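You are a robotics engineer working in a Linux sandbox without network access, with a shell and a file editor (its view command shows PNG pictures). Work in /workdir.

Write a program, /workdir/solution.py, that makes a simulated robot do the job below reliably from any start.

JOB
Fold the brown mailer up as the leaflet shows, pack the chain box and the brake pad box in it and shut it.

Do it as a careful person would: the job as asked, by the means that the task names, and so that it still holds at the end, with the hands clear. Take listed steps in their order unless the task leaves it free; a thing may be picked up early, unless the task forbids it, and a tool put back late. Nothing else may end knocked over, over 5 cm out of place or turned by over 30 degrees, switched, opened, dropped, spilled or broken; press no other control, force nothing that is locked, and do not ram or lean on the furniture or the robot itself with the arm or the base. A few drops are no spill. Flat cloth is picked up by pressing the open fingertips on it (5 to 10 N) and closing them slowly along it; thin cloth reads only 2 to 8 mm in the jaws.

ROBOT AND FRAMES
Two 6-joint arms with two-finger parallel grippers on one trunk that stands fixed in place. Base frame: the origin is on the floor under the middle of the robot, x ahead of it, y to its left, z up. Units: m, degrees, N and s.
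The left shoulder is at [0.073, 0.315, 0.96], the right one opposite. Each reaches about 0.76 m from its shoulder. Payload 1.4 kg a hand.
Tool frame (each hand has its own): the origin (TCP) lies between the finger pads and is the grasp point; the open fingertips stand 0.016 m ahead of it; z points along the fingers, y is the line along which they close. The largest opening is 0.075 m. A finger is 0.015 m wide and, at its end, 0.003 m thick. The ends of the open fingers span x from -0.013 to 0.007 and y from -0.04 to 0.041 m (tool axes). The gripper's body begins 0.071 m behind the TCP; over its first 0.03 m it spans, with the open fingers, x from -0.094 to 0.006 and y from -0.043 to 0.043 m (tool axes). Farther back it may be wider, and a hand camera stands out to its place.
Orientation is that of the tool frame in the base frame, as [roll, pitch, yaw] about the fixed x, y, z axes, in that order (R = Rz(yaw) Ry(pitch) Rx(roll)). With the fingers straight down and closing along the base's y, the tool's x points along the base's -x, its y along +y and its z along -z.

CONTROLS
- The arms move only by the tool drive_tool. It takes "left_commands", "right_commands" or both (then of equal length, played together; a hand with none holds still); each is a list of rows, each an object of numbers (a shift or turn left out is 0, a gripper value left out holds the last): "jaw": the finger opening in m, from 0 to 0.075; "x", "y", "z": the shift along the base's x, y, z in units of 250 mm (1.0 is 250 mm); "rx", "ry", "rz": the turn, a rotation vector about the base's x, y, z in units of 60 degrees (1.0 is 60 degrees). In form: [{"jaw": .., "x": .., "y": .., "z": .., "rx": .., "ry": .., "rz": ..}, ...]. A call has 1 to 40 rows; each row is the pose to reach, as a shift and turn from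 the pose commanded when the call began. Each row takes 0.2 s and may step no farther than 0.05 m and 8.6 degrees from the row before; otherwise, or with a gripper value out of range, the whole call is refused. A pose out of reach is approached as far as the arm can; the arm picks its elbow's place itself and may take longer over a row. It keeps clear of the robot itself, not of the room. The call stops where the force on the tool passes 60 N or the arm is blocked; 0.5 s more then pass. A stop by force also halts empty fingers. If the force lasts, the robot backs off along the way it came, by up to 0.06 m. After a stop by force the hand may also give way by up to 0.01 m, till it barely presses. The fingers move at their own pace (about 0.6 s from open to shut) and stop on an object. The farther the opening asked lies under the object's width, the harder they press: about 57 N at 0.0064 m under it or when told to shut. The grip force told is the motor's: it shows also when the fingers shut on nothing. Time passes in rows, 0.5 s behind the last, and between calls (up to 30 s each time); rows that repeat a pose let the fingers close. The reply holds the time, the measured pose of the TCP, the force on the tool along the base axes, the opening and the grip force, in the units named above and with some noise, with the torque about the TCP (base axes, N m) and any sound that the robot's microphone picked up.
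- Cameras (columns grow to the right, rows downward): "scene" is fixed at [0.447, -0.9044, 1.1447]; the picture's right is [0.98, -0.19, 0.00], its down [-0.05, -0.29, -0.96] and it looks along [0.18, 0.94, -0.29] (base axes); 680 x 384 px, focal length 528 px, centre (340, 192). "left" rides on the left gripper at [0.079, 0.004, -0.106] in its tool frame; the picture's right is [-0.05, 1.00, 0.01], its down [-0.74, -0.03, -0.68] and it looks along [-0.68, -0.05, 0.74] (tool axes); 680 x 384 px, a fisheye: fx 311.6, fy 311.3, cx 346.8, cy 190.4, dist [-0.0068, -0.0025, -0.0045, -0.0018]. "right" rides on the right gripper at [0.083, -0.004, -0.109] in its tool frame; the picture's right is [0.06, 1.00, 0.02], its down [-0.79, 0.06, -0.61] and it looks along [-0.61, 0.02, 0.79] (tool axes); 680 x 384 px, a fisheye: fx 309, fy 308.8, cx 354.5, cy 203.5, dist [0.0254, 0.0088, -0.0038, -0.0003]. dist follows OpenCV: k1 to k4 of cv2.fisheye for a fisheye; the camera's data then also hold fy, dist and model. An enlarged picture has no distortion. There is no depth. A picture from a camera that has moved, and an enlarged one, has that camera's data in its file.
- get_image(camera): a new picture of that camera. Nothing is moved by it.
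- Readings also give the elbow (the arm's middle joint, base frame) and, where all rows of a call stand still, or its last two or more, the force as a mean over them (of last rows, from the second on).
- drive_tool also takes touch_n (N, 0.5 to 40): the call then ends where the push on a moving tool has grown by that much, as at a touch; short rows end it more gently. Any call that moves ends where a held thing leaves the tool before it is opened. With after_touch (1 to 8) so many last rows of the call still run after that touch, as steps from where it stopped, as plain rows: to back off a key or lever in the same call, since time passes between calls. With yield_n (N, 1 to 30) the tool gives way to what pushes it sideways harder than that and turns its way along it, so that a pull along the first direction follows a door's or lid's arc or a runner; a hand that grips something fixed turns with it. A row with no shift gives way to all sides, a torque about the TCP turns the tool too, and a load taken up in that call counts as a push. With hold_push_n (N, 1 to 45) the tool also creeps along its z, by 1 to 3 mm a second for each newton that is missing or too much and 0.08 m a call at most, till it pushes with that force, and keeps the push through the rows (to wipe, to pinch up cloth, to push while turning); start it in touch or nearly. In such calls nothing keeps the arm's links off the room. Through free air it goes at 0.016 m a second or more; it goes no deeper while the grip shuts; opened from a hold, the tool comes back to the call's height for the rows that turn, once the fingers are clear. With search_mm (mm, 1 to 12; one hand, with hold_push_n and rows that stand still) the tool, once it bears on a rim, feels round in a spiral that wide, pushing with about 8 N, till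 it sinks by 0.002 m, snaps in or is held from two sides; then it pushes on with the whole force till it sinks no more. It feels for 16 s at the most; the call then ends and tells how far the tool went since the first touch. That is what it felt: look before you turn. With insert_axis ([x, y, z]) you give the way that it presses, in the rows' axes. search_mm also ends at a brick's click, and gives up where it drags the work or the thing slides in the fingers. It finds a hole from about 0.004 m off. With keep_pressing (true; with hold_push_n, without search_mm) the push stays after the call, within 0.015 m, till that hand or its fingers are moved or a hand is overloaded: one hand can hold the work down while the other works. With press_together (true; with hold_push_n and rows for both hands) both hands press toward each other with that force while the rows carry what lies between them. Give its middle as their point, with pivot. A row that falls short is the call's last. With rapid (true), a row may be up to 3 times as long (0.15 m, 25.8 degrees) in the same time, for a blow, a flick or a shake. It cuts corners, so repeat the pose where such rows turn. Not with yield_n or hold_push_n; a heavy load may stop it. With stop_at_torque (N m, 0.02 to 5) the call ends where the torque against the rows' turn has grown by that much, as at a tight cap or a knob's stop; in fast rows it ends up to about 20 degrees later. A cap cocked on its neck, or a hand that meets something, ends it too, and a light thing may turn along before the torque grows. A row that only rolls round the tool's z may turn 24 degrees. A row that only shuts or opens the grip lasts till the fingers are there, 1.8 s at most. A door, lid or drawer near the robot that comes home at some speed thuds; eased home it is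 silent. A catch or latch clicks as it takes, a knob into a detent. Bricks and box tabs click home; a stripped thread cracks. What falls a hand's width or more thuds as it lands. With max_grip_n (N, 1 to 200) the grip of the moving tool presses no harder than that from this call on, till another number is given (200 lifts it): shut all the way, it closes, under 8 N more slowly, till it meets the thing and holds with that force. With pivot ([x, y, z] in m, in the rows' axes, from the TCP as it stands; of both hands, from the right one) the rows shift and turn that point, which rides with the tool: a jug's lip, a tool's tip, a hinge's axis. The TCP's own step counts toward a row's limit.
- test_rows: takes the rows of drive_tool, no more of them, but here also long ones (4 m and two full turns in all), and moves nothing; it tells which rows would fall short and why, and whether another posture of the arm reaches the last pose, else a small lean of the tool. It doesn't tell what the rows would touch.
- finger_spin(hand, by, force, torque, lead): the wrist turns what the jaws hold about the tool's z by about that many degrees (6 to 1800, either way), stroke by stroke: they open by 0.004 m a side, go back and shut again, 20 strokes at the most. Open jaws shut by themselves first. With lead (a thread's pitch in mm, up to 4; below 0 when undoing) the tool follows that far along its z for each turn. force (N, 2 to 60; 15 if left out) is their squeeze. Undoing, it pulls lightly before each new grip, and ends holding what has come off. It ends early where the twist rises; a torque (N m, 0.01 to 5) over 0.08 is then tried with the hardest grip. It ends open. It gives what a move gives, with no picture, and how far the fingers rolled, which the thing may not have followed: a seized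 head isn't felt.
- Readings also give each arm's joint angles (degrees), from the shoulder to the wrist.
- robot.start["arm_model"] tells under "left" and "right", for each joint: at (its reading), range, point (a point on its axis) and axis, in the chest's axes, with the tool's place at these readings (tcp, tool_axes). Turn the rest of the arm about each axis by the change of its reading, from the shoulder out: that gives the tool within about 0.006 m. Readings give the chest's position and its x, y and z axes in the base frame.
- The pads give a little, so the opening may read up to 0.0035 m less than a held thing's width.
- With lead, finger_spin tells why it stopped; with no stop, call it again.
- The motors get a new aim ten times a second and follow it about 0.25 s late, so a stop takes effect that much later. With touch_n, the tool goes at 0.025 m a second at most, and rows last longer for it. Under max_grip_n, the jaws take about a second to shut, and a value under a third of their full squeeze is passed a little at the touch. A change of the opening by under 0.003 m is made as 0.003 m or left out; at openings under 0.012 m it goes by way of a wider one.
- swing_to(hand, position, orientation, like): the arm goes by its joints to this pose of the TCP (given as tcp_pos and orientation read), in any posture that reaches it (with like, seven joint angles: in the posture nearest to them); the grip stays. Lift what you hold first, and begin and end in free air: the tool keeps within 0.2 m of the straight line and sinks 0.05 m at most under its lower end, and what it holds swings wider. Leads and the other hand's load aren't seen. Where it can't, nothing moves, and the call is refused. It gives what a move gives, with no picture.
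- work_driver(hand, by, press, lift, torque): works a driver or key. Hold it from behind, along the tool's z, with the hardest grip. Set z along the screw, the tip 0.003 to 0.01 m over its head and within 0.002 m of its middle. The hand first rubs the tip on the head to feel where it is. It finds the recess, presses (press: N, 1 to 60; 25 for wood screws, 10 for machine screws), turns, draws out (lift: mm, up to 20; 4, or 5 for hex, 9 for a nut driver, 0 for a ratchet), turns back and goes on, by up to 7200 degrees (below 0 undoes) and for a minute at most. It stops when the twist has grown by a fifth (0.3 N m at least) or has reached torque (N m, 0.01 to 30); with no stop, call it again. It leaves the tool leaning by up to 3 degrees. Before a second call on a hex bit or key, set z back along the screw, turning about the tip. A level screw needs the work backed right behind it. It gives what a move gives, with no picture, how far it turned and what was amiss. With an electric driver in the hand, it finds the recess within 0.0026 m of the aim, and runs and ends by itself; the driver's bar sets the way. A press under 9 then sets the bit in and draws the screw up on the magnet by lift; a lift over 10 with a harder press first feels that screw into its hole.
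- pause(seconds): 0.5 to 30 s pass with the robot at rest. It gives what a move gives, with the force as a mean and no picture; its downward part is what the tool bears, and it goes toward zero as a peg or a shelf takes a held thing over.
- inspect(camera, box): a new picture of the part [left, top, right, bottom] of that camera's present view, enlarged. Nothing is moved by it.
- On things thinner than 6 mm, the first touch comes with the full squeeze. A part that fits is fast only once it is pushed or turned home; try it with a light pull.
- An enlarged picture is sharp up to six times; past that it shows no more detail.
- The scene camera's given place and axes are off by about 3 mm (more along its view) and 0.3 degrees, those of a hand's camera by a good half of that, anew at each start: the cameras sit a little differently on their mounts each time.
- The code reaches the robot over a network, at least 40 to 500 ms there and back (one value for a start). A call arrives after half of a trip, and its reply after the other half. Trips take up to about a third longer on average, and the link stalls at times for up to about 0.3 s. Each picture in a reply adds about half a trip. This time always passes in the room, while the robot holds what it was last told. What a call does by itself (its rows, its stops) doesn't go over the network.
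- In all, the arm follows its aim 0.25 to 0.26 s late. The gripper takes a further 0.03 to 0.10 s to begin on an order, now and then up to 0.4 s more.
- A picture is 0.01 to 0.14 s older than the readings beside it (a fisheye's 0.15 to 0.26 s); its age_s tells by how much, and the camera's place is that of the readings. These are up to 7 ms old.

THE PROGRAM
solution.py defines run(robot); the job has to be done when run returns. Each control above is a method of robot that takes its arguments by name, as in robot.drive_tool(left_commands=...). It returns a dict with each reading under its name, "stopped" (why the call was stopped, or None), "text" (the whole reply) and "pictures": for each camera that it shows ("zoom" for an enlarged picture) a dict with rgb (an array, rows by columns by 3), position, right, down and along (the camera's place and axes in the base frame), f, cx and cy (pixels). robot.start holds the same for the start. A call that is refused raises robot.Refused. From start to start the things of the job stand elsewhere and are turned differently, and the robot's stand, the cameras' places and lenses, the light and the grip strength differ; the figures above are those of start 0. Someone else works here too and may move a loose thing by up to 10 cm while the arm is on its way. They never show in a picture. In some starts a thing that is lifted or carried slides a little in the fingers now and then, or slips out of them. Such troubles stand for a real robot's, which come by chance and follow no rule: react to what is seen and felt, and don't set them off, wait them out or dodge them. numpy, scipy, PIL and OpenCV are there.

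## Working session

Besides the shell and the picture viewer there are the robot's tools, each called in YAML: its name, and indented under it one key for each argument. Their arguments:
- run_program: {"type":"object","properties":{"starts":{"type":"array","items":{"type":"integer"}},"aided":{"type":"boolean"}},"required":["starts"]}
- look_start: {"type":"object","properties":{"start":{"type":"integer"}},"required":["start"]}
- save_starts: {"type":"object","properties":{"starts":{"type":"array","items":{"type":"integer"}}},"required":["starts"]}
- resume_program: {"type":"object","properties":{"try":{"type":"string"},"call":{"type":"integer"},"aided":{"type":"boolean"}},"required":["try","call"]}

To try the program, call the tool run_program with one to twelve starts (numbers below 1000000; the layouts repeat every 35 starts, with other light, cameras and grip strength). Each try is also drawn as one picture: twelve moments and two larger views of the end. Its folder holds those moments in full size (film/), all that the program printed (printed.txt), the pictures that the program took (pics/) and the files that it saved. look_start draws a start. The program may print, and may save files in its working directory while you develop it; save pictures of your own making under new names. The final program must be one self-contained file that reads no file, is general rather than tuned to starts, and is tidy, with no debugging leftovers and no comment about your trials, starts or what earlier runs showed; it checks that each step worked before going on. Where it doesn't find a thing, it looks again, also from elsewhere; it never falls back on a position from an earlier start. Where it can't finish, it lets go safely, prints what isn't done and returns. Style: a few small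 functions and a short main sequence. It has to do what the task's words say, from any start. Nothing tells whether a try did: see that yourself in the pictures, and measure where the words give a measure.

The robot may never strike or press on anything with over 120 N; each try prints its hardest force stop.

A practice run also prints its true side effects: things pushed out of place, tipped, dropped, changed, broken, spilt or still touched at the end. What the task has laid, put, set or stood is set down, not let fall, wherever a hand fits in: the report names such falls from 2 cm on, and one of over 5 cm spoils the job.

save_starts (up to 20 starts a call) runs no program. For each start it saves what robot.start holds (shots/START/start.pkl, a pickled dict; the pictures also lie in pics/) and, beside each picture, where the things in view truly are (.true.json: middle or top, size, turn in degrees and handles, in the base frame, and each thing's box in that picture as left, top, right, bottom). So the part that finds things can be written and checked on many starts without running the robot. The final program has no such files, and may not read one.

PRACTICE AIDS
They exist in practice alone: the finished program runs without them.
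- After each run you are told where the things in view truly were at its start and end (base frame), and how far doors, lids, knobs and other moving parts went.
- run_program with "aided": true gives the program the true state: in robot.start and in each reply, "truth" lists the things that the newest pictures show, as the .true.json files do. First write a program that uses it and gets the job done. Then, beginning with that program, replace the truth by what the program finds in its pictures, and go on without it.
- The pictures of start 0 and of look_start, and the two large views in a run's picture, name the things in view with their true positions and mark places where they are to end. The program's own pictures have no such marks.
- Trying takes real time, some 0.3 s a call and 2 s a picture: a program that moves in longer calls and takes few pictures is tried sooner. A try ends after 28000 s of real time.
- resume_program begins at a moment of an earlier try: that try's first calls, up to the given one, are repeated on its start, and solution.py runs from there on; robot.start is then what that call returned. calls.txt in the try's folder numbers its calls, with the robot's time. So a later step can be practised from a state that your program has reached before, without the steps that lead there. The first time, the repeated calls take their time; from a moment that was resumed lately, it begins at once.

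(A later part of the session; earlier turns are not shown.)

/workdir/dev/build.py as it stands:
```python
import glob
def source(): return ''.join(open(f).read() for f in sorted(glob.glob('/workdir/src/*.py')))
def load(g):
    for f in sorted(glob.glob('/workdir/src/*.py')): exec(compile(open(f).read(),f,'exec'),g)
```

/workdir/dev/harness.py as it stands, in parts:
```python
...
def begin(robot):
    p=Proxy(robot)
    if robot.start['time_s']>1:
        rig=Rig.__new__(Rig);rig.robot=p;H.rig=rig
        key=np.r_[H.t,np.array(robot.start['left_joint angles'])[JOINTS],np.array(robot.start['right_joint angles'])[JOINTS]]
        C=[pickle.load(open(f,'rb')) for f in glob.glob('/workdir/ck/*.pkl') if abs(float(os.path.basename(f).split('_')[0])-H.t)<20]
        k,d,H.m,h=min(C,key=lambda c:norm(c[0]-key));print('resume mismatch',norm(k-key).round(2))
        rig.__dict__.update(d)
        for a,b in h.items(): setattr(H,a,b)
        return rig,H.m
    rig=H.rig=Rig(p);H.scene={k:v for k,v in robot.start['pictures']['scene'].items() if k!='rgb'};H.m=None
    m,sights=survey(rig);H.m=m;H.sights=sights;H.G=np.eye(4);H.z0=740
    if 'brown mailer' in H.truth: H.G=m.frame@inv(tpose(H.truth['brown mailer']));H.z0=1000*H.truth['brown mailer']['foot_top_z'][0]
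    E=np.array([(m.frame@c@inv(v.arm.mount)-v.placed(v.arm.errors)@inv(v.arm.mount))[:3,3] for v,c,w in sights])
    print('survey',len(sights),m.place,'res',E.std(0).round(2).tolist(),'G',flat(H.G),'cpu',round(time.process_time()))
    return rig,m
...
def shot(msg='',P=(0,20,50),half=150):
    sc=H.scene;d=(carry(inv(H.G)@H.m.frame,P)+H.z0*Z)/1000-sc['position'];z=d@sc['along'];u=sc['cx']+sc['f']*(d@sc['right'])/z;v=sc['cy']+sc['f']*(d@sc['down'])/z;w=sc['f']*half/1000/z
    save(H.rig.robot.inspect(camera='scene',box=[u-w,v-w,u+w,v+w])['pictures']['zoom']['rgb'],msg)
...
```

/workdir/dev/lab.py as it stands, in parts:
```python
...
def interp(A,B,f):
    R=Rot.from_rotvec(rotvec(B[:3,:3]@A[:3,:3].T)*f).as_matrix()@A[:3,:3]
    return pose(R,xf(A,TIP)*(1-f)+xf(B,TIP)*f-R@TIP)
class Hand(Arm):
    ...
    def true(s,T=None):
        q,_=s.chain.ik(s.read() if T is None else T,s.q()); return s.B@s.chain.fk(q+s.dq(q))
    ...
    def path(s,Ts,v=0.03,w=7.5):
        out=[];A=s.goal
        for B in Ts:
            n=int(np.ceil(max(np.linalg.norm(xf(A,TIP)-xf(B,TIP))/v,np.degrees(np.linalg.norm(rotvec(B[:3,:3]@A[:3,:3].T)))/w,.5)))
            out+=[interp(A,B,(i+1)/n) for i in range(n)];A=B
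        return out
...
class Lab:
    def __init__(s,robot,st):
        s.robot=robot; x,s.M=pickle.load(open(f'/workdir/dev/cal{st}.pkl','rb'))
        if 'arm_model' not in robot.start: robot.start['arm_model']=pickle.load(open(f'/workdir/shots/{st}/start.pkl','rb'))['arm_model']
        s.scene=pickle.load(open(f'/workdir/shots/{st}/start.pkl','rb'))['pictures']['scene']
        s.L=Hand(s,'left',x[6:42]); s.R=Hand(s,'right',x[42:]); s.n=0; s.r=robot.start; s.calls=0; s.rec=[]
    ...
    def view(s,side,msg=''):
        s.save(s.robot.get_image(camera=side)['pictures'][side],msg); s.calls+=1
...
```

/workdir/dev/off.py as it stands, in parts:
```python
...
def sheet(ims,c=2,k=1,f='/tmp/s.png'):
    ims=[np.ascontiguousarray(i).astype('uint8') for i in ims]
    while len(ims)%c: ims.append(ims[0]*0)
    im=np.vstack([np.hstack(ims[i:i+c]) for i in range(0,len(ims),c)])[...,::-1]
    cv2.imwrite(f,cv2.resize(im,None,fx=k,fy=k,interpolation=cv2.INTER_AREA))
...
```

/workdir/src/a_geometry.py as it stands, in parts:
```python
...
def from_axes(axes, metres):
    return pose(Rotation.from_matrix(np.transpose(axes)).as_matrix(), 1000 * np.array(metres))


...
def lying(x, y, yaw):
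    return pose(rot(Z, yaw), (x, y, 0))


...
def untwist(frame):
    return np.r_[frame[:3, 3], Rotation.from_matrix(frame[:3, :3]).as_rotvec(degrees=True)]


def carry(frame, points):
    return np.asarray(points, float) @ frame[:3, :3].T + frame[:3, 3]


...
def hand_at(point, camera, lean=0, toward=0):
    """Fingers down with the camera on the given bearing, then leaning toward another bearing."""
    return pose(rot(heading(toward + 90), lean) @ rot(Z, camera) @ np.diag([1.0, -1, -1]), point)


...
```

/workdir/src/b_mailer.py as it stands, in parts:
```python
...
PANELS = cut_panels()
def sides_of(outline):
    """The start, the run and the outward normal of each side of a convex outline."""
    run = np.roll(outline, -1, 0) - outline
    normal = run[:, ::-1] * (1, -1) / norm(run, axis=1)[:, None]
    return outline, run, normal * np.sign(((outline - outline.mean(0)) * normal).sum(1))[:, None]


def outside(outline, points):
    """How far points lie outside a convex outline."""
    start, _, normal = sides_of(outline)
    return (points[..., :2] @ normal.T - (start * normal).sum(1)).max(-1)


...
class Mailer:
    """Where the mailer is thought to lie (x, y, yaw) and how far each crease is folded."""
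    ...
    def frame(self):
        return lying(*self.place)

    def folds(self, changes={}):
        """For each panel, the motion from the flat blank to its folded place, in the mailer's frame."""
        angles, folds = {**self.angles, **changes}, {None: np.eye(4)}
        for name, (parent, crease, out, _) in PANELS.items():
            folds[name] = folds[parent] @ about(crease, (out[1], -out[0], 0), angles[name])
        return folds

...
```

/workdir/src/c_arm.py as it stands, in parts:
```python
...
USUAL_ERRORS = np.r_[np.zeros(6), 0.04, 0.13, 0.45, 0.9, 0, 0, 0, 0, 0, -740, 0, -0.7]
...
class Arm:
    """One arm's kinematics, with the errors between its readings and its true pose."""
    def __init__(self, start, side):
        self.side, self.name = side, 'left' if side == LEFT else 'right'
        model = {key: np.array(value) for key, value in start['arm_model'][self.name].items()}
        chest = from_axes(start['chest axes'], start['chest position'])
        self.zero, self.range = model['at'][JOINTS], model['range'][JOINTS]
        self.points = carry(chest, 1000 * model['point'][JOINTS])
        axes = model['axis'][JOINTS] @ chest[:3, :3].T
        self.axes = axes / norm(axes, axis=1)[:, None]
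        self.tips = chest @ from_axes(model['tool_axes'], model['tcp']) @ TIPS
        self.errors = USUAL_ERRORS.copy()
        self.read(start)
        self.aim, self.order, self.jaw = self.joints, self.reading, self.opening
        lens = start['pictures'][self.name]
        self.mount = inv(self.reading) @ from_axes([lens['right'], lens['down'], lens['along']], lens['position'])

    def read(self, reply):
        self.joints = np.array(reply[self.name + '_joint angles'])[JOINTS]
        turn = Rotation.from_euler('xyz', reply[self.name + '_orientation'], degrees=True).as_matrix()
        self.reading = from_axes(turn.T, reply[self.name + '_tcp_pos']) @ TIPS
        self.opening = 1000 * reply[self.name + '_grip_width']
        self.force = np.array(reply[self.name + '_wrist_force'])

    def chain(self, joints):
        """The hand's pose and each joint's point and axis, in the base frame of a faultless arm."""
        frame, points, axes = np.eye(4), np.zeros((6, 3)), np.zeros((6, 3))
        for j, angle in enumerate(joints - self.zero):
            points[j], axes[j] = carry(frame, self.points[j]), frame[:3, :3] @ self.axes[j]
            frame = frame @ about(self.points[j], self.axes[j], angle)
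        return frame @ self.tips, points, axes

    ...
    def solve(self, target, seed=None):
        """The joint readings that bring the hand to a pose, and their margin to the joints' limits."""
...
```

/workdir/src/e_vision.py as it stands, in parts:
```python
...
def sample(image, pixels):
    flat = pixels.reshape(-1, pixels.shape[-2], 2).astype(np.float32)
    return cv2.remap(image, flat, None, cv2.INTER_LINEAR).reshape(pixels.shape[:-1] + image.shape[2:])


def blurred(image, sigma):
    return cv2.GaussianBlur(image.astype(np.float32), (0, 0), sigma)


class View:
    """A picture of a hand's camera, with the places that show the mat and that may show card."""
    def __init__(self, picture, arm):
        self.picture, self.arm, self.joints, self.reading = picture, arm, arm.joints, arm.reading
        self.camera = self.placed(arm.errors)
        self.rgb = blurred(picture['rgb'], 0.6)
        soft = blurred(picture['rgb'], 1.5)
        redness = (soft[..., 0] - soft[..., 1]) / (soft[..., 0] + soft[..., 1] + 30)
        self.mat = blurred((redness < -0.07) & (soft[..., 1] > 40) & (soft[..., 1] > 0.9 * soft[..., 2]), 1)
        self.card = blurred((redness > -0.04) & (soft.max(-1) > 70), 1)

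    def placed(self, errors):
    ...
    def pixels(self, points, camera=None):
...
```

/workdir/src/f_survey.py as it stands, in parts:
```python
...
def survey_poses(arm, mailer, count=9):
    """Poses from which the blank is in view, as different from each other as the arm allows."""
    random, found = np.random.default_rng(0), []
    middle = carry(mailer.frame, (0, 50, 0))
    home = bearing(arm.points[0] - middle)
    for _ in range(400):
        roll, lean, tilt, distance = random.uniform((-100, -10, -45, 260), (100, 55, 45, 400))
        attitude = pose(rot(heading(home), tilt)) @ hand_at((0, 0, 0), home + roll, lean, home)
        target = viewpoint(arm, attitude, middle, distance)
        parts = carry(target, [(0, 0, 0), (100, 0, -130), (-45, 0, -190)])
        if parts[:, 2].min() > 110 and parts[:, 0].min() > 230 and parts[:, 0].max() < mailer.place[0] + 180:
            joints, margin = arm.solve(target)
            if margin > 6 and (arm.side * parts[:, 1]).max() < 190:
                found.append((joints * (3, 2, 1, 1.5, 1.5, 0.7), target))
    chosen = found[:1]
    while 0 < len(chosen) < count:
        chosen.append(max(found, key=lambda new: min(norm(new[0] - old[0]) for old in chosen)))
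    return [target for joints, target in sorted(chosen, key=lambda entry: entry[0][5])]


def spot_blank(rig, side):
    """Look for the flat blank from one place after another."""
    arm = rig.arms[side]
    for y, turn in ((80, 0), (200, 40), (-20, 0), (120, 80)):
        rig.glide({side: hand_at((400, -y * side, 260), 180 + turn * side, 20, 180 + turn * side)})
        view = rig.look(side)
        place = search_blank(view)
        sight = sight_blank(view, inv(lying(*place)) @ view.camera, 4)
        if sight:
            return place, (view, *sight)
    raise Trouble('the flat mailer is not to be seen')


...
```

resume_program:
  try: "013_start11"
  call: 72

```text
start 11: the program ran to its end; ended at 449 s after 246 calls; force stops 0; side effects: none; picture: runs/015_start11/film.png
truly, at the start (base frame, m): brown mailer middle [0.388, 0.0, 0.743], turned -80.0 degrees; chain box middle [0.465, 0.323, 0.751], turned -77.0 degrees; brown mailer inside top [0.392, 0.001, 0.745], turned -80.0 degrees; brake pad box middle [0.444, -0.307, 0.75], turned -68.0 degrees; brown mailer left front ear middle [0.285, 0.097, 0.743], turned to -0.0 degrees (shut 90.0, open 0.0); brown mailer left wall top middle [0.359, 0.157, 0.743], turned to 0.0 degrees (shut 90.0, open 0.0); brown mailer left outer wall middle [0.366, 0.123, 0.743], turned to -0.0 degrees (shut 90.0, open 0.0); brown mailer left inner wall middle [0.353, 0.191, 0.743], turned to 0.0 degrees (shut 90.0, open 0.0); brown mailer left back ear middle [0.45, 0.127, 0.743], turned to 0.0 degrees (shut 90.0, open 0.0); brown mailer front wall middle [0.305, -0.015, 0.743], turned to 0.0 degrees (shut 90.0, open 0.0); brown mailer back wall middle [0.473, 0.016, 0.743], turned to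 -0.0 degrees (shut 90.0, open 0.0); brown mailer left lid wing middle [0.536, 0.135, 0.743], turned to 0.0 degrees (shut 90.0, open 0.0); brown mailer right front ear middle [0.326, -0.127, 0.743], turned to -0.0 degrees (shut 90.0, open 0.0); brown mailer lid middle [0.555, 0.031, 0.743], turned to -0.0 degrees (shut 90.0, open 0.0); brown mailer right outer wall middle [0.411, -0.123, 0.743], turned to -0.0 degrees (shut 90.0, open 0.0); brown mailer right back ear middle [0.492, -0.096, 0.743], turned to 0.0 degrees (shut 90.0, open 0.0)
truly, at the end (base frame, m): brown mailer middle [0.388, 0.0, 0.743], turned -80.0 degrees; chain box middle [0.465, 0.323, 0.751], turned -77.0 degrees; brown mailer inside top [0.392, 0.001, 0.745], turned -80.0 degrees; brake pad box middle [0.444, -0.307, 0.75], turned -68.0 degrees; brown mailer back wall middle [0.473, 0.016, 0.743], turned to -0.0 degrees (shut 90.0, open 0.0); brown mailer right outer wall middle [0.411, -0.123, 0.743], turned to -0.0 degrees (shut 90.0, open 0.0); brown mailer right back ear middle [0.492, -0.096, 0.743], turned to 0.0 degrees (shut 90.0, open 0.0); brown mailer right wall top middle [0.417, -0.157, 0.743], turned to 0.0 degrees (shut 90.0, open 0.0); brown mailer front wall middle [0.305, -0.015, 0.743], turned to 0.0 degrees (shut 90.0, open 0.0); brown mailer right front ear middle [0.326, -0.127, 0.743], turned to -0.0 degrees (shut 90.0, open 0.0); brown mailer right inner wall middle [0.424, -0.191, 0.743], turned to 0.0 degrees (shut 90.0, open 0.0); brown mailer lid middle [0.555, 0.031, 0.743], turned to -0.0 degrees (shut 90.0, open 0.0); brown mailer right lid wing middle [0.574, -0.072, 0.743], turned to 0.0 degrees (shut 90.0, open 0.0); brown mailer left back ear middle [0.45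, 0.127, 0.743], turned to 0.0 degrees (shut 90.0, open 0.0); brown mailer left outer wall middle [0.366, 0.123, 0.743], turned to -0.0 degrees (shut 90.0, open 0.0); brown mailer left front ear middle [0.285, 0.097, 0.743], turned to -0.0 degrees (shut 90.0, open 0.0)
truly, parts that move: brown mailer left front ear turns from 90 (shut) to 0 (open) degrees: -0 at the start, -0 to -0 on the way, -0 at the end; brown mailer left wall top turns from 90 (shut) to 0 (open) degrees: 0 at the start, 0 to 0 on the way, 0 at the end; brown mailer left outer wall turns from 90 (shut) to 0 (open) degrees: -0 at the start, -0 to -0 on the way, -0 at the end; brown mailer left inner wall turns from 90 (shut) to 0 (open) degrees: 0 at the start, 0 to 0 on the way, 0 at the end; brown mailer left back ear turns from 90 (shut) to 0 (open) degrees: 0 at the start, 0 to 0 on the way, 0 at the end; brown mailer front wall turns from 90 (shut) to 0 (open) degrees: 0 at the start, 0 to 0 on the way, 0 at the end; brown mailer back wall turns from 90 (shut) to 0 (open) degrees: -0 at the start, -0 to -0 on the way, -0 at the end; brown mailer left lid wing turns from 90 (shut) to 0 (open) degrees: 0 at the start, 0 to 0 on the way, 0 at the end
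resume mismatch 0.0
```

```bash
cd /workdir && cat > /tmp/t9.py <<'E'
import sys;sys.path.insert(0,'/workdir/dev')
from off import *
np.set_printoptions(precision=1)
D=pickle.load(open('runs/015_start11/sweep.pkl','rb'))
for q,h,d,f in sorted(D,key=lambda x:norm((x[2]@x[1]-x[1])[:2,3]))[10:]:
    print(q.round().astype(int),h[:3,3].round().astype(int),(d@h-h)[:3,3],untwist(d)[5].round(1))
E
python /tmp/t9.py
```

```text
[ 44  35  91  24 108  -4] [456  20  83] [-0.8 -0.7  0.1] 0.0
[31 38 84 41 58 -6] [402   7 102] [-1.2 -0.   0.1] -0.1
[22 33 79 49 66 82] [465  24 176] [-0.1  1.2 -0.5] 0.3
[38 43 66 57 83 -8] [422  17 119] [-0.9  0.9  0.1] 0.1
[43 34 76 59 87 45] [355  -7 142] [-0.5  1.2 -0.3] -0.1
[ 35  36  81  41  88 -45] [476  58 109] [-0.7 -1.1 -0. ] -0.2
[ 56  50  53  72 124  -4] [406   5 157] [-1.3 -0.2 -0.5] -0.1
[ 19  39  76  57  68 -33] [448 123 117] [-0.9  1.  -0.4] 0.1
[50 43 65 52 99 30] [392 -63 122] [-0.9  1.3 -0. ] -0.0
[ 64  45  65  62 122 -79] [405 -49 161] [-1.5  0.3 -0.4] -0.0
[ 5 36 95 54 62 65] [417 147 106] [0.2 1.5 0.2] 0.1
[24 42 74 71 65 26] [370  66 138] [-0.7  1.4 -0.5] 0.1
[26 36 62 81 65 15] [374  64 222] [-1.4 -0.9 -1.7] -0.2
[ 61  53  48  80 115 -60] [390 -25 160] [-1.5 -0.8 -0.9] -0.1
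[ 54  31  57  74  97 -66] [388 -14 258] [ 0.5  1.6 -1.6] 0.0
[ 43  52  62  41 100 -29] [500 -14  75] [-1.7 -0.   0.8] -0.1
[ 52  39  95  24 126 -69] [470  40  93] [-0.2  1.9 -0.4] 0.1
[ 46  30  92  40 100  30] [370  14  96] [ 0.8  1.8 -0.1] 0.1
[30 42 80 46 72 55] [420   4  91] [-0.6  2.1  0.7] -0.0
[ 36  40  64  65  99 -70] [486  91 164] [-1.6  1.6 -0.9] 0.2
[51 42 77 45 89  4] [359 -48  83] [0.7 2.2 0.3] 0.1
[ 58  47  78  41 124 -78] [448 -19  94] [-0.1  2.3  0.4] 0.1
[33 49 65 66 97 83] [440  46  82] [-2.6  1.1  0.9] -0.2
[ 56  56  45  75 108 -84] [430 -43 132] [-1.1  2.7 -0.7] 0.1
[ 46  47  48  82 100 -22] [401  38 176] [-3.3 -0.5 -1.3] -0.3
[ 42  51  54  58 106  93] [478 -52 112] [-3.5  1.3  0.1] -0.0
[26 39 59 78 86 30] [423  97 187] [-3.8 -0.  -0.6] -0.3
[ 23  40  70  46  69 -84] [548  78 133] [-4.3 -0.1  0.2] -0.0
[ 6 49 80 39 48 55] [513 110  94] [-4.5 -0.3  0.6] -0.1
[ 36  51  60  59 102  96] [485   2  83] [-4.8  0.7  1.1] -0.3
[34 49 58 75 80 79] [399  -2 128] [-5.8 -0.2  0.5] -0.2
[ 19  53  70  64  52 -26] [414  84  76] [-7.  -2.9  0.3] -0.4
[18 48 65 78 48 79] [423  25 179] [-8.3 -1.  -1. ] -0.5
[ 16  44  65  59  61 -51] [504 117 130] [-7.9 -3.5  0.6] -0.3
[ 16  40  53  81  78 -36] [467 180 203] [-8.  -4.6 -2.3] -0.6
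[ 7 47 62 81 58 24] [432 142 169] [-8.3 -4.6 -0.8] -0.8
[16 48 58 78 70 -4] [433 134 145] [-9.2 -3.9 -0.4] -0.7
[ 33  51  59  49  71 -15] [474 -13  97] [-9.6 -2.9  0.1] -0.5
[ 34  52  51  71  99 -11] [463  86 122] [-9.7 -2.9 -0.2] -0.5
[ 44  56  53  67  73 -63] [403 -29  73] [-9.9 -3.3  0.4] -0.8
[16 53 62 70 65 34] [442  95 104] [-9.8 -3.8  0.2] -0.6
[13 51 59 81 61 12] [424 123 143] [-10.5  -4.4  -0.5] -0.8
[18 42 52 79 74 -9] [455 131 196] [-10.5  -4.5  -1.6] -0.8
[19 50 55 77 74 12] [440 112 138] [-10.9  -4.5   0.1] -0.7
[22 54 56 70 52 10] [431  34 136] [-13.   -4.6   0.2] -0.8
[ 44  47  38  77 100   7] [432  -4 210] [-13.4  -4.2  -0.7] -0.8
[ 33  53  46  70  85 -20] [467  47 127] [-15.1  -5.8   0.3] -0.8
[ 46  62  40  78 100  44] [392 -22  85] [-16.3  -4.1   0.7] -1.1
[21 54 52 76 49 75] [454  -1 180] [-16.6  -4.8  -1.2] -0.9
[24 63 42 81 89 92] [484  69  73] [-20.2  -8.1   0.5] -1.5
```

```bash
cd /workdir && cat > /tmp/t9.py <<'E'
import sys;sys.path.insert(0,'/workdir/dev')
from off import *
fs=sorted(glob.glob('/workdir/runs/014_start11/film/*.png'))
I=[cv2.imread(f)[...,::-1].astype('f') for f in fs];print(I[0].shape)
g=[255*(i.mean(-1)/255)**.5 for i in I]
sheet([np.dstack([g[a],g[b],g[b]])[:,300:] for a,b in ((0,1),(0,7),(7,8),(7,11))],2,1.6)
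E
python /tmp/t9.py
```

```text
(400, 640, 3)
```

View /tmp/s.png

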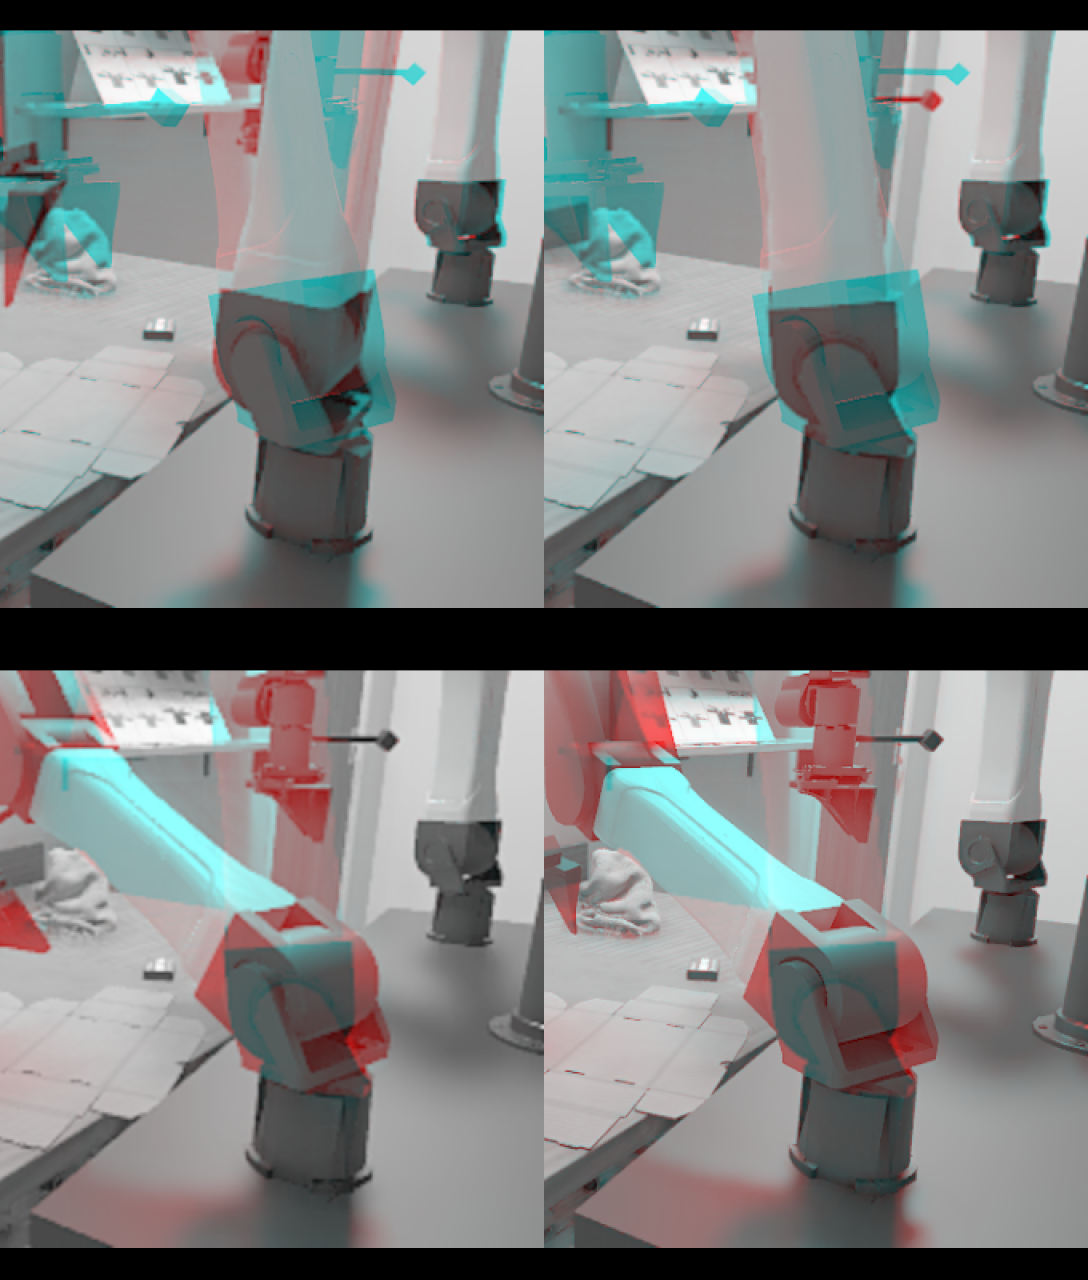

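```bash
cd /workdir
python - <<'E'
s=open('src/f_survey.py').read()
s=s.replace("if margin > 6 and (arm.side","if margin > 6 and joints[2] > 75 and (arm.side")
open('src/f_survey.py','w').write(s)
E
cat > /tmp/t9.py <<'E'
import sys,json;sys.path.insert(0,'/workdir/dev')
from off import *
ims=[]
for st in range(35):
    s=pickle.load(open(f'/workdir/shots/{st}/start.pkl','rb'));T={}
    for f in glob.glob(f'/workdir/shots/{st}/pics/*.true.json'):
        for t in json.load(open(f))['things']: T[t['name']]=t
    m=T['brown mailer'];p=s['pictures']['scene'];C=from_axes([p['right'],p['down'],p['along']],p['position'])
    d=(GRID+1000*m['foot_top_z'][0]*Z-C[:3,3])@C[:3,:3];u=d[...,:2]/np.maximum(d[...,2:],1)*p['f']+(p['cx']-.5,p['cy']-.5)
    im=sample(p['rgb'].astype('f'),u);g=((im[...,0]-im[...,1])/(im[...,0]+im[...,1]+30)<-.07)&(im[...,1]>.9*im[...,2])
    g=cv2.morphologyEx(g.astype('uint8'),cv2.MORPH_OPEN,np.ones((3,3)))>0;P=GRID[g]
    c=np.array(m['centre'])*1000
    if len(P):print(st,c[:2].round(),int(m['yaw']),'mat x',P[:,0].min(),P[:,0].max(),'y',P[:,1].min(),P[:,1].max(),'gap',round(c[0]-P[:,0].min()))
    if st in(0,2,7,10,12,14,19,30,31,32,34,3): ims.append(cv2.putText(im[::-1,::-1].astype('uint8').copy(),str(st),(5,20),0,.6,(255,255,0),2))
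sheet(ims,4)
E
python /tmp/t9.py
```

```text
0 [470. 157.] -68 mat x 400 896 y -196 400 gap 70
1 [404. -23.] -88 mat x 268 776 y -344 244 gap 136
2 [451.  57.] -143 mat x 304 792 y -256 308 gap 147
3 [366. 126.] -100 mat x 232 784 y -176 452 gap 134
4 [471.   8.] -140 mat x 356 852 y -312 272 gap 115
6 [375. 171.] -54 mat x 224 632 y -208 -12 gap 151
8 [462. 122.] -120 mat x 372 820 y -232 364 gap 90
9 [423. -14.] -59 mat x 224 748 y -248 368 gap 199
10 [331.  26.] -104 mat x 216 740 y -256 364 gap 115
12 [468. 126.] -135 mat x 444 468 y 304 316 gap 24
13 [421.  18.] -94 mat x 232 748 y -232 368 gap 189
14 [383. -99.] -51 mat x 208 712 y -396 248 gap 175
15 [436.  67.] -141 mat x 276 316 y -332 -224 gap 160
17 [475.  72.] -112 mat x 336 836 y -288 296 gap 139
18 [447.  16.] -114 mat x 288 808 y -300 304 gap 159
19 [476. -62.] -111 mat x 312 832 y -276 332 gap 164
20 [443. -18.] -66 mat x 240 764 y -344 264 gap 203
21 [421. -71.] -110 mat x 260 752 y -348 244 gap 161
22 [387.  28.] -116 mat x 272 432 y -288 296 gap 115
23 [401. -46.] -98 mat x 304 808 y -332 292 gap 97
24 [466.  10.] -93 mat x 320 868 y -292 336 gap 146
26 [429.  42.] -78 mat x 356 844 y -284 324 gap 73
27 [391.  82.] -97 mat x 224 744 y -248 360 gap 167
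28 [364. -74.] -96 mat x 220 756 y -408 220 gap 144
29 [464.  22.] -128 mat x 288 844 y -344 292 gap 176
30 [339. 120.] -49 mat x 240 740 y -244 352 gap 99
31 [400.  -8.] -179 mat x 180 736 y -420 308 gap 220
32 [482. 153.] -96 mat x 348 832 y -156 416 gap 134
33 [460. -50.] -61 mat x 364 860 y -364 308 gap 96
34 [480.  45.] -55 mat x 312 844 y -336 288 gap 168
```

View /tmp/s.png

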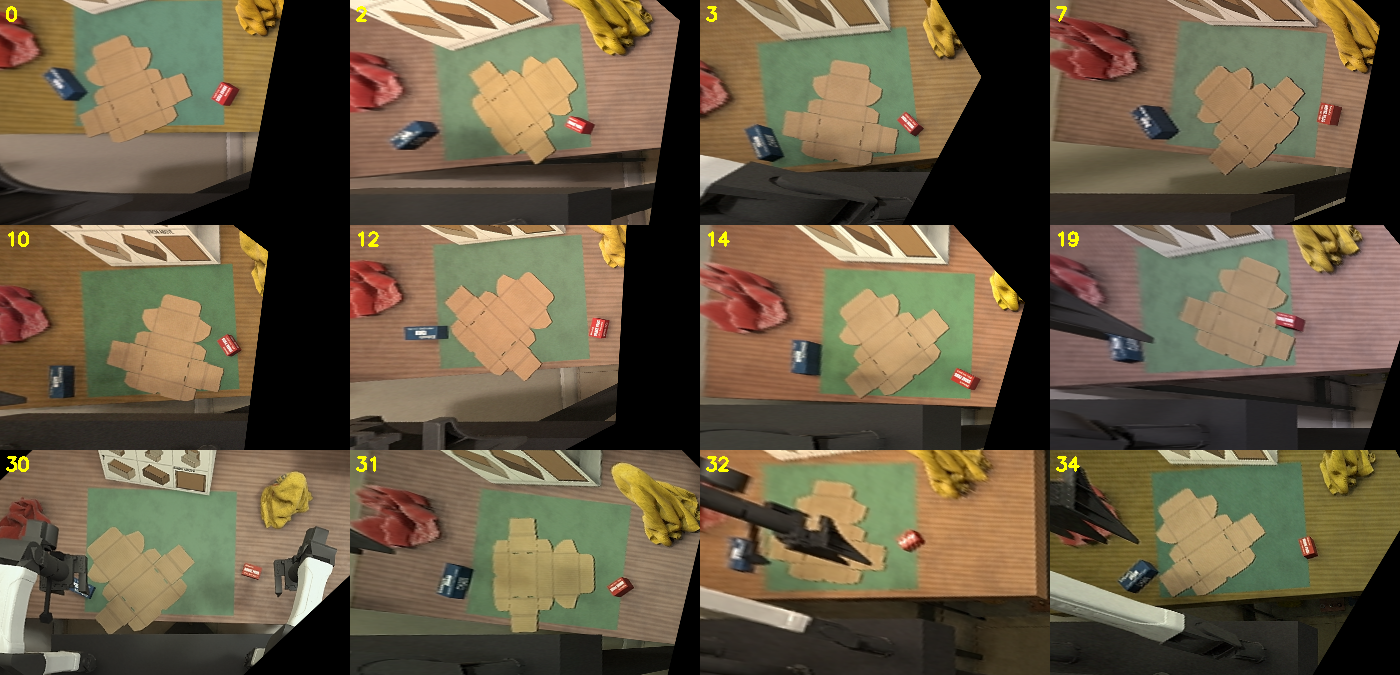

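```bash
cd /workdir && cat > /tmp/t9.py <<'E'
import sys,json;sys.path.insert(0,'/workdir/dev')
from off import *
R=[];B={'chain box':[],'brake pad box':[]}
for st in range(35):
    s=pickle.load(open(f'/workdir/shots/{st}/start.pkl','rb'));T={}
    for f in glob.glob(f'/workdir/shots/{st}/pics/*.true.json'):
        for t in json.load(open(f))['things']: T[t['name']]=t
    m=T['brown mailer'];M=lying(*np.array(m['centre'][:2])*1000,m['yaw'])
    for side in (LEFT,RIGHT):
        a=Arm(s,side);v=View(s['pictures'][a.name],a)
        def col(P):
            u=v.pixels(P);c=sample(v.rgb,u);c=c[(u[:,1]<140)&(c.max(1)>10)]
            return np.median(c,0) if len(c)>30 else None
        card=col(carry(M,np.random.uniform((-70,-50,0),(70,200,0),(300,3))));k=BLANK_EDGE[:,1]>100;mat=col(carry(M,(BLANK_EDGE+35*BLANK_NORMALS)[k]))
        if card is None or mat is None: continue
        f=lambda c:(np.log((c[0]+10)/(c[1]+10)),np.log((c[2]+10)/(c[1]+10)),c[1])
        R.append([*f(card),*f(mat),*np.subtract(f(card),f(mat))])
R=np.array(R);print(len(R));print(np.percentile(R,[0,5,50,95,100],axis=0))
E
python /tmp/t9.py
```

```text
2
[[  0.15  -0.37 144.77  -0.17  -0.23 118.58   0.31  -0.18   4.83]
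 [  0.15  -0.37 145.54  -0.16  -0.23 120.42   0.32  -0.18   5.9 ]
 [  0.19  -0.36 152.53  -0.14  -0.21 137.02   0.33  -0.15  15.51]
 [  0.23  -0.35 159.51  -0.12  -0.19 153.61   0.35  -0.12  25.12]
 [  0.23  -0.35 160.29  -0.12  -0.19 155.46   0.35  -0.11  26.19]]
```

```bash
cd /workdir && sed -i 's/c=c\[(u\[:,1\]<140)&(c.max(1)>10)\]/c=c[((u[:,1]<150)|((abs(u[:,0]-345)<50)\&(u[:,1]<280))|(abs(u[:,0]-345)>200))\&(c.max(1)>10)]/' /tmp/t9.py && python /tmp/t9.py
```

```text
54
[[  0.08  -0.47 121.08  -0.34  -0.41 106.32   0.    -0.21 -27.36]
 [  0.12  -0.45 128.21  -0.28  -0.4  120.03   0.02  -0.16 -15.91]
 [  0.22  -0.35 152.28  -0.16  -0.27 147.78   0.38  -0.07   6.37]
 [  0.3   -0.24 196.46   0.22  -0.17 188.66   0.46   0.01  26.26]
 [  0.35  -0.15 213.84   0.27  -0.15 222.27   0.49   0.08  31.04]]
```

```bash
cd /workdir && python - <<'E'
s=open('src/e_vision.py').read()
s=s.replace("""        soft = blurred(picture['rgb'], 1.5)
        redness = (soft[..., 0] - soft[..., 1]) / (soft[..., 0] + soft[..., 1] + 30)
        self.mat = blurred((redness < -0.07) & (soft[..., 1] > 40) & (soft[..., 1] > 0.9 * soft[..., 2]), 1)
        self.card = blurred((redness > -0.04) & (soft.max(-1) > 70), 1)
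""","""        red, green, blue = cv2.split(blurred(picture['rgb'], 1.5) + 10)
        self.blueness = np.log(blue / green)
        plain = (green > 60) & (self.blueness < 0.05)
        self.mat_tint = arm.mat_tint or np.percentile(np.log(red / green)[plain], 4)
        self.redness = np.log(red / green) - self.mat_tint
        self.mat = blurred(plain & (self.redness < 0.16), 1)
        self.card = blurred((red > 80) & (self.redness > 0.23), 1)
""")
open('src/e_vision.py','w').write(s)
s=open('src/c_arm.py').read()
s=s.replace("self.errors = USUAL_ERRORS.copy()\n","self.errors, self.mat_tint = USUAL_ERRORS, None\n")
open('src/c_arm.py','w').write(s)
s=open('src/f_survey.py').read()
s=s.replace("""        if sight:
            return place""","""        if sight:
            arm.mat_tint = view.mat_tint
            return place""")
open('src/f_survey.py','w').write(s)
s=open('src/b_mailer.py').read()
s=s.rstrip('\n')+'''

    def hand(self, side, point, camera, lean=0, toward=0):
        """A hand's pose in the world from one given for the mailer's right side."""
        camera, toward = 90 + side * (camera - 90), 90 + side * (toward - 90)
        return self.frame @ hand_at(np.multiply(point, (side, 1, 1)), camera, lean, toward)


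'''
open('src/b_mailer.py','w').write(s)
E
cat > dev/chk.py <<'E'
from off import *
np.set_printoptions(precision=0)
SHORT=lambda n:''.join(w[0] for w in n.split()) if n!='floor' else 'fl'
s0=pickle.load(open('/workdir/shots/0/start.pkl','rb'));ARMS={k:Arm(s0,k) for k in (LEFT,RIGHT)}
def box(P,lo,hi):
    d=np.maximum(np.stack(lo,-1)-P,P-np.stack(hi,-1));return norm(np.maximum(d,0),axis=-1)+np.minimum(d.max(-1),0)
def hand_sdf(P,jaw):
    """P in tip frame; returns dict part->distance"""
    x,y,h=P[:,0],abs(P[:,1]),-P[:,2];Q=np.c_[x,y,h];o=np.ones(len(P))
    t=np.interp(h,[0,28,66,80],[2.5,6.7,21,21]);x0=np.interp(h,[0,62,75],[-5.5,-56,-89]);x1=np.interp(h,[0,80],[5.5,11])
    D={'fing':box(Q,[x0,o*jaw/2,0*o],[x1,jaw/2+t,80*o]),'body':box(Q,[-95.5,-50,80],[5,43,115])}
    d=np.c_[np.hypot(x+45.5,y)-31,abs(h-170)-55];D['wrist']=norm(np.maximum(d,0),axis=1)+np.minimum(d.max(1),0)
    D['cam']=np.minimum(box(Q,[-20,-9,128],[85,6,140]),norm(Q-(88,0,132),axis=1)-24)
    return D
_g=np.stack(np.meshgrid(np.arange(-230,231,3.),np.arange(-120,280,3.)),-1).reshape(-1,2)
PTS={}
for n,p in PANELS.items():
    e=np.vstack([a+r*np.linspace(0,1,40)[:,None] for a,r,_ in zip(*sides_of(p[3]))]);q=np.vstack([_g[outside(p[3],_g)<0],e]);PTS[n]=np.c_[q,np.full(len(q),1.5)]
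def hand_pts(jaw): return np.array([(x,y*sg,-h) for sg in(1,-1) for x,y,h in[(11,jaw/2+21,66),(-56,jaw/2+21,62),(-89,jaw/2+21,75),(-95,43,80),(5,43,80),(88,20,132),(110,0,132),(88,0,110),(-45,31,220),(-76,0,220)]])
def check(m,side,T,ch={},jaw=0,label='',thr=10):
    q,mg=ARMS[side].solve(T);F=m.folds(ch);o=[]
    for n,P in PTS.items():
        Q=carry(inv(T)@m.frame@F[n],P);D=hand_sdf(Q,jaw);k=min(D,key=lambda k:D[k].min());d=D[k].min()-1.5
        if d<thr: o.append(f'{SHORT(n)}:{k}{d:.0f}'+(f'@{-Q[D[k].argmin(),2]:.0f}' if k=='fing' else ''))
    low=carry(T,hand_pts(jaw));pts=ARMS[side].chain(q)[1]
    print(f'{label:8s} m{mg:4.0f} q{q} low{low[:,2].min():4.0f} j4z{pts[3,2]-740:4.0f} x{low[:,0].min():4.0f}',*o)
E
cat > /tmp/t.py <<'E'
import sys;sys.path.insert(0,'/workdir/dev')
from chk import *
a=ARMS[RIGHT]
for pl in ((370,0,-90),(435,0,-90),(370,80,-90),(370,30,-120),(435,30,-120)):
    m=Mailer(pl);o=[]
    for lean in (15,30,45,60,70,80):
        best=None
        for az in range(-40,100,5):
            r=max((a.solve(m.hand(1,(60,90,40),c,lean,az)) for c in (az-90,az-45,az,az-135)),key=lambda r:r[1])
            if r[1]>4: best=(az,int(r[0][2]))
        o.append(f'{lean}:{best}')
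    print(pl,*o)
E
python /tmp/t.py
```

```text
(370, 0, -90) 15:(95, 43) 30:(45, 55) 45:(35, 53) 60:(25, 59) 70:(20, 39) 80:(10, 58)
(435, 0, -90) 15:(35, 26) 30:(25, 28) 45:(20, 34) 60:(15, 43) 70:(15, 30) 80:(10, 46)
(370, 80, -90) 15:(60, 34) 30:(40, 35) 45:(35, 34) 60:(30, 37) 70:(25, 47) 80:(20, 34)
(370, 30, -120) 15:(95, 67) 30:(90, 48) 45:(70, 51) 60:(60, 54) 70:(55, 53) 80:(45, 57)
(435, 30, -120) 15:(80, 57) 30:(70, 47) 45:(60, 47) 60:(55, 43) 70:(45, 41) 80:(40, 36)
```

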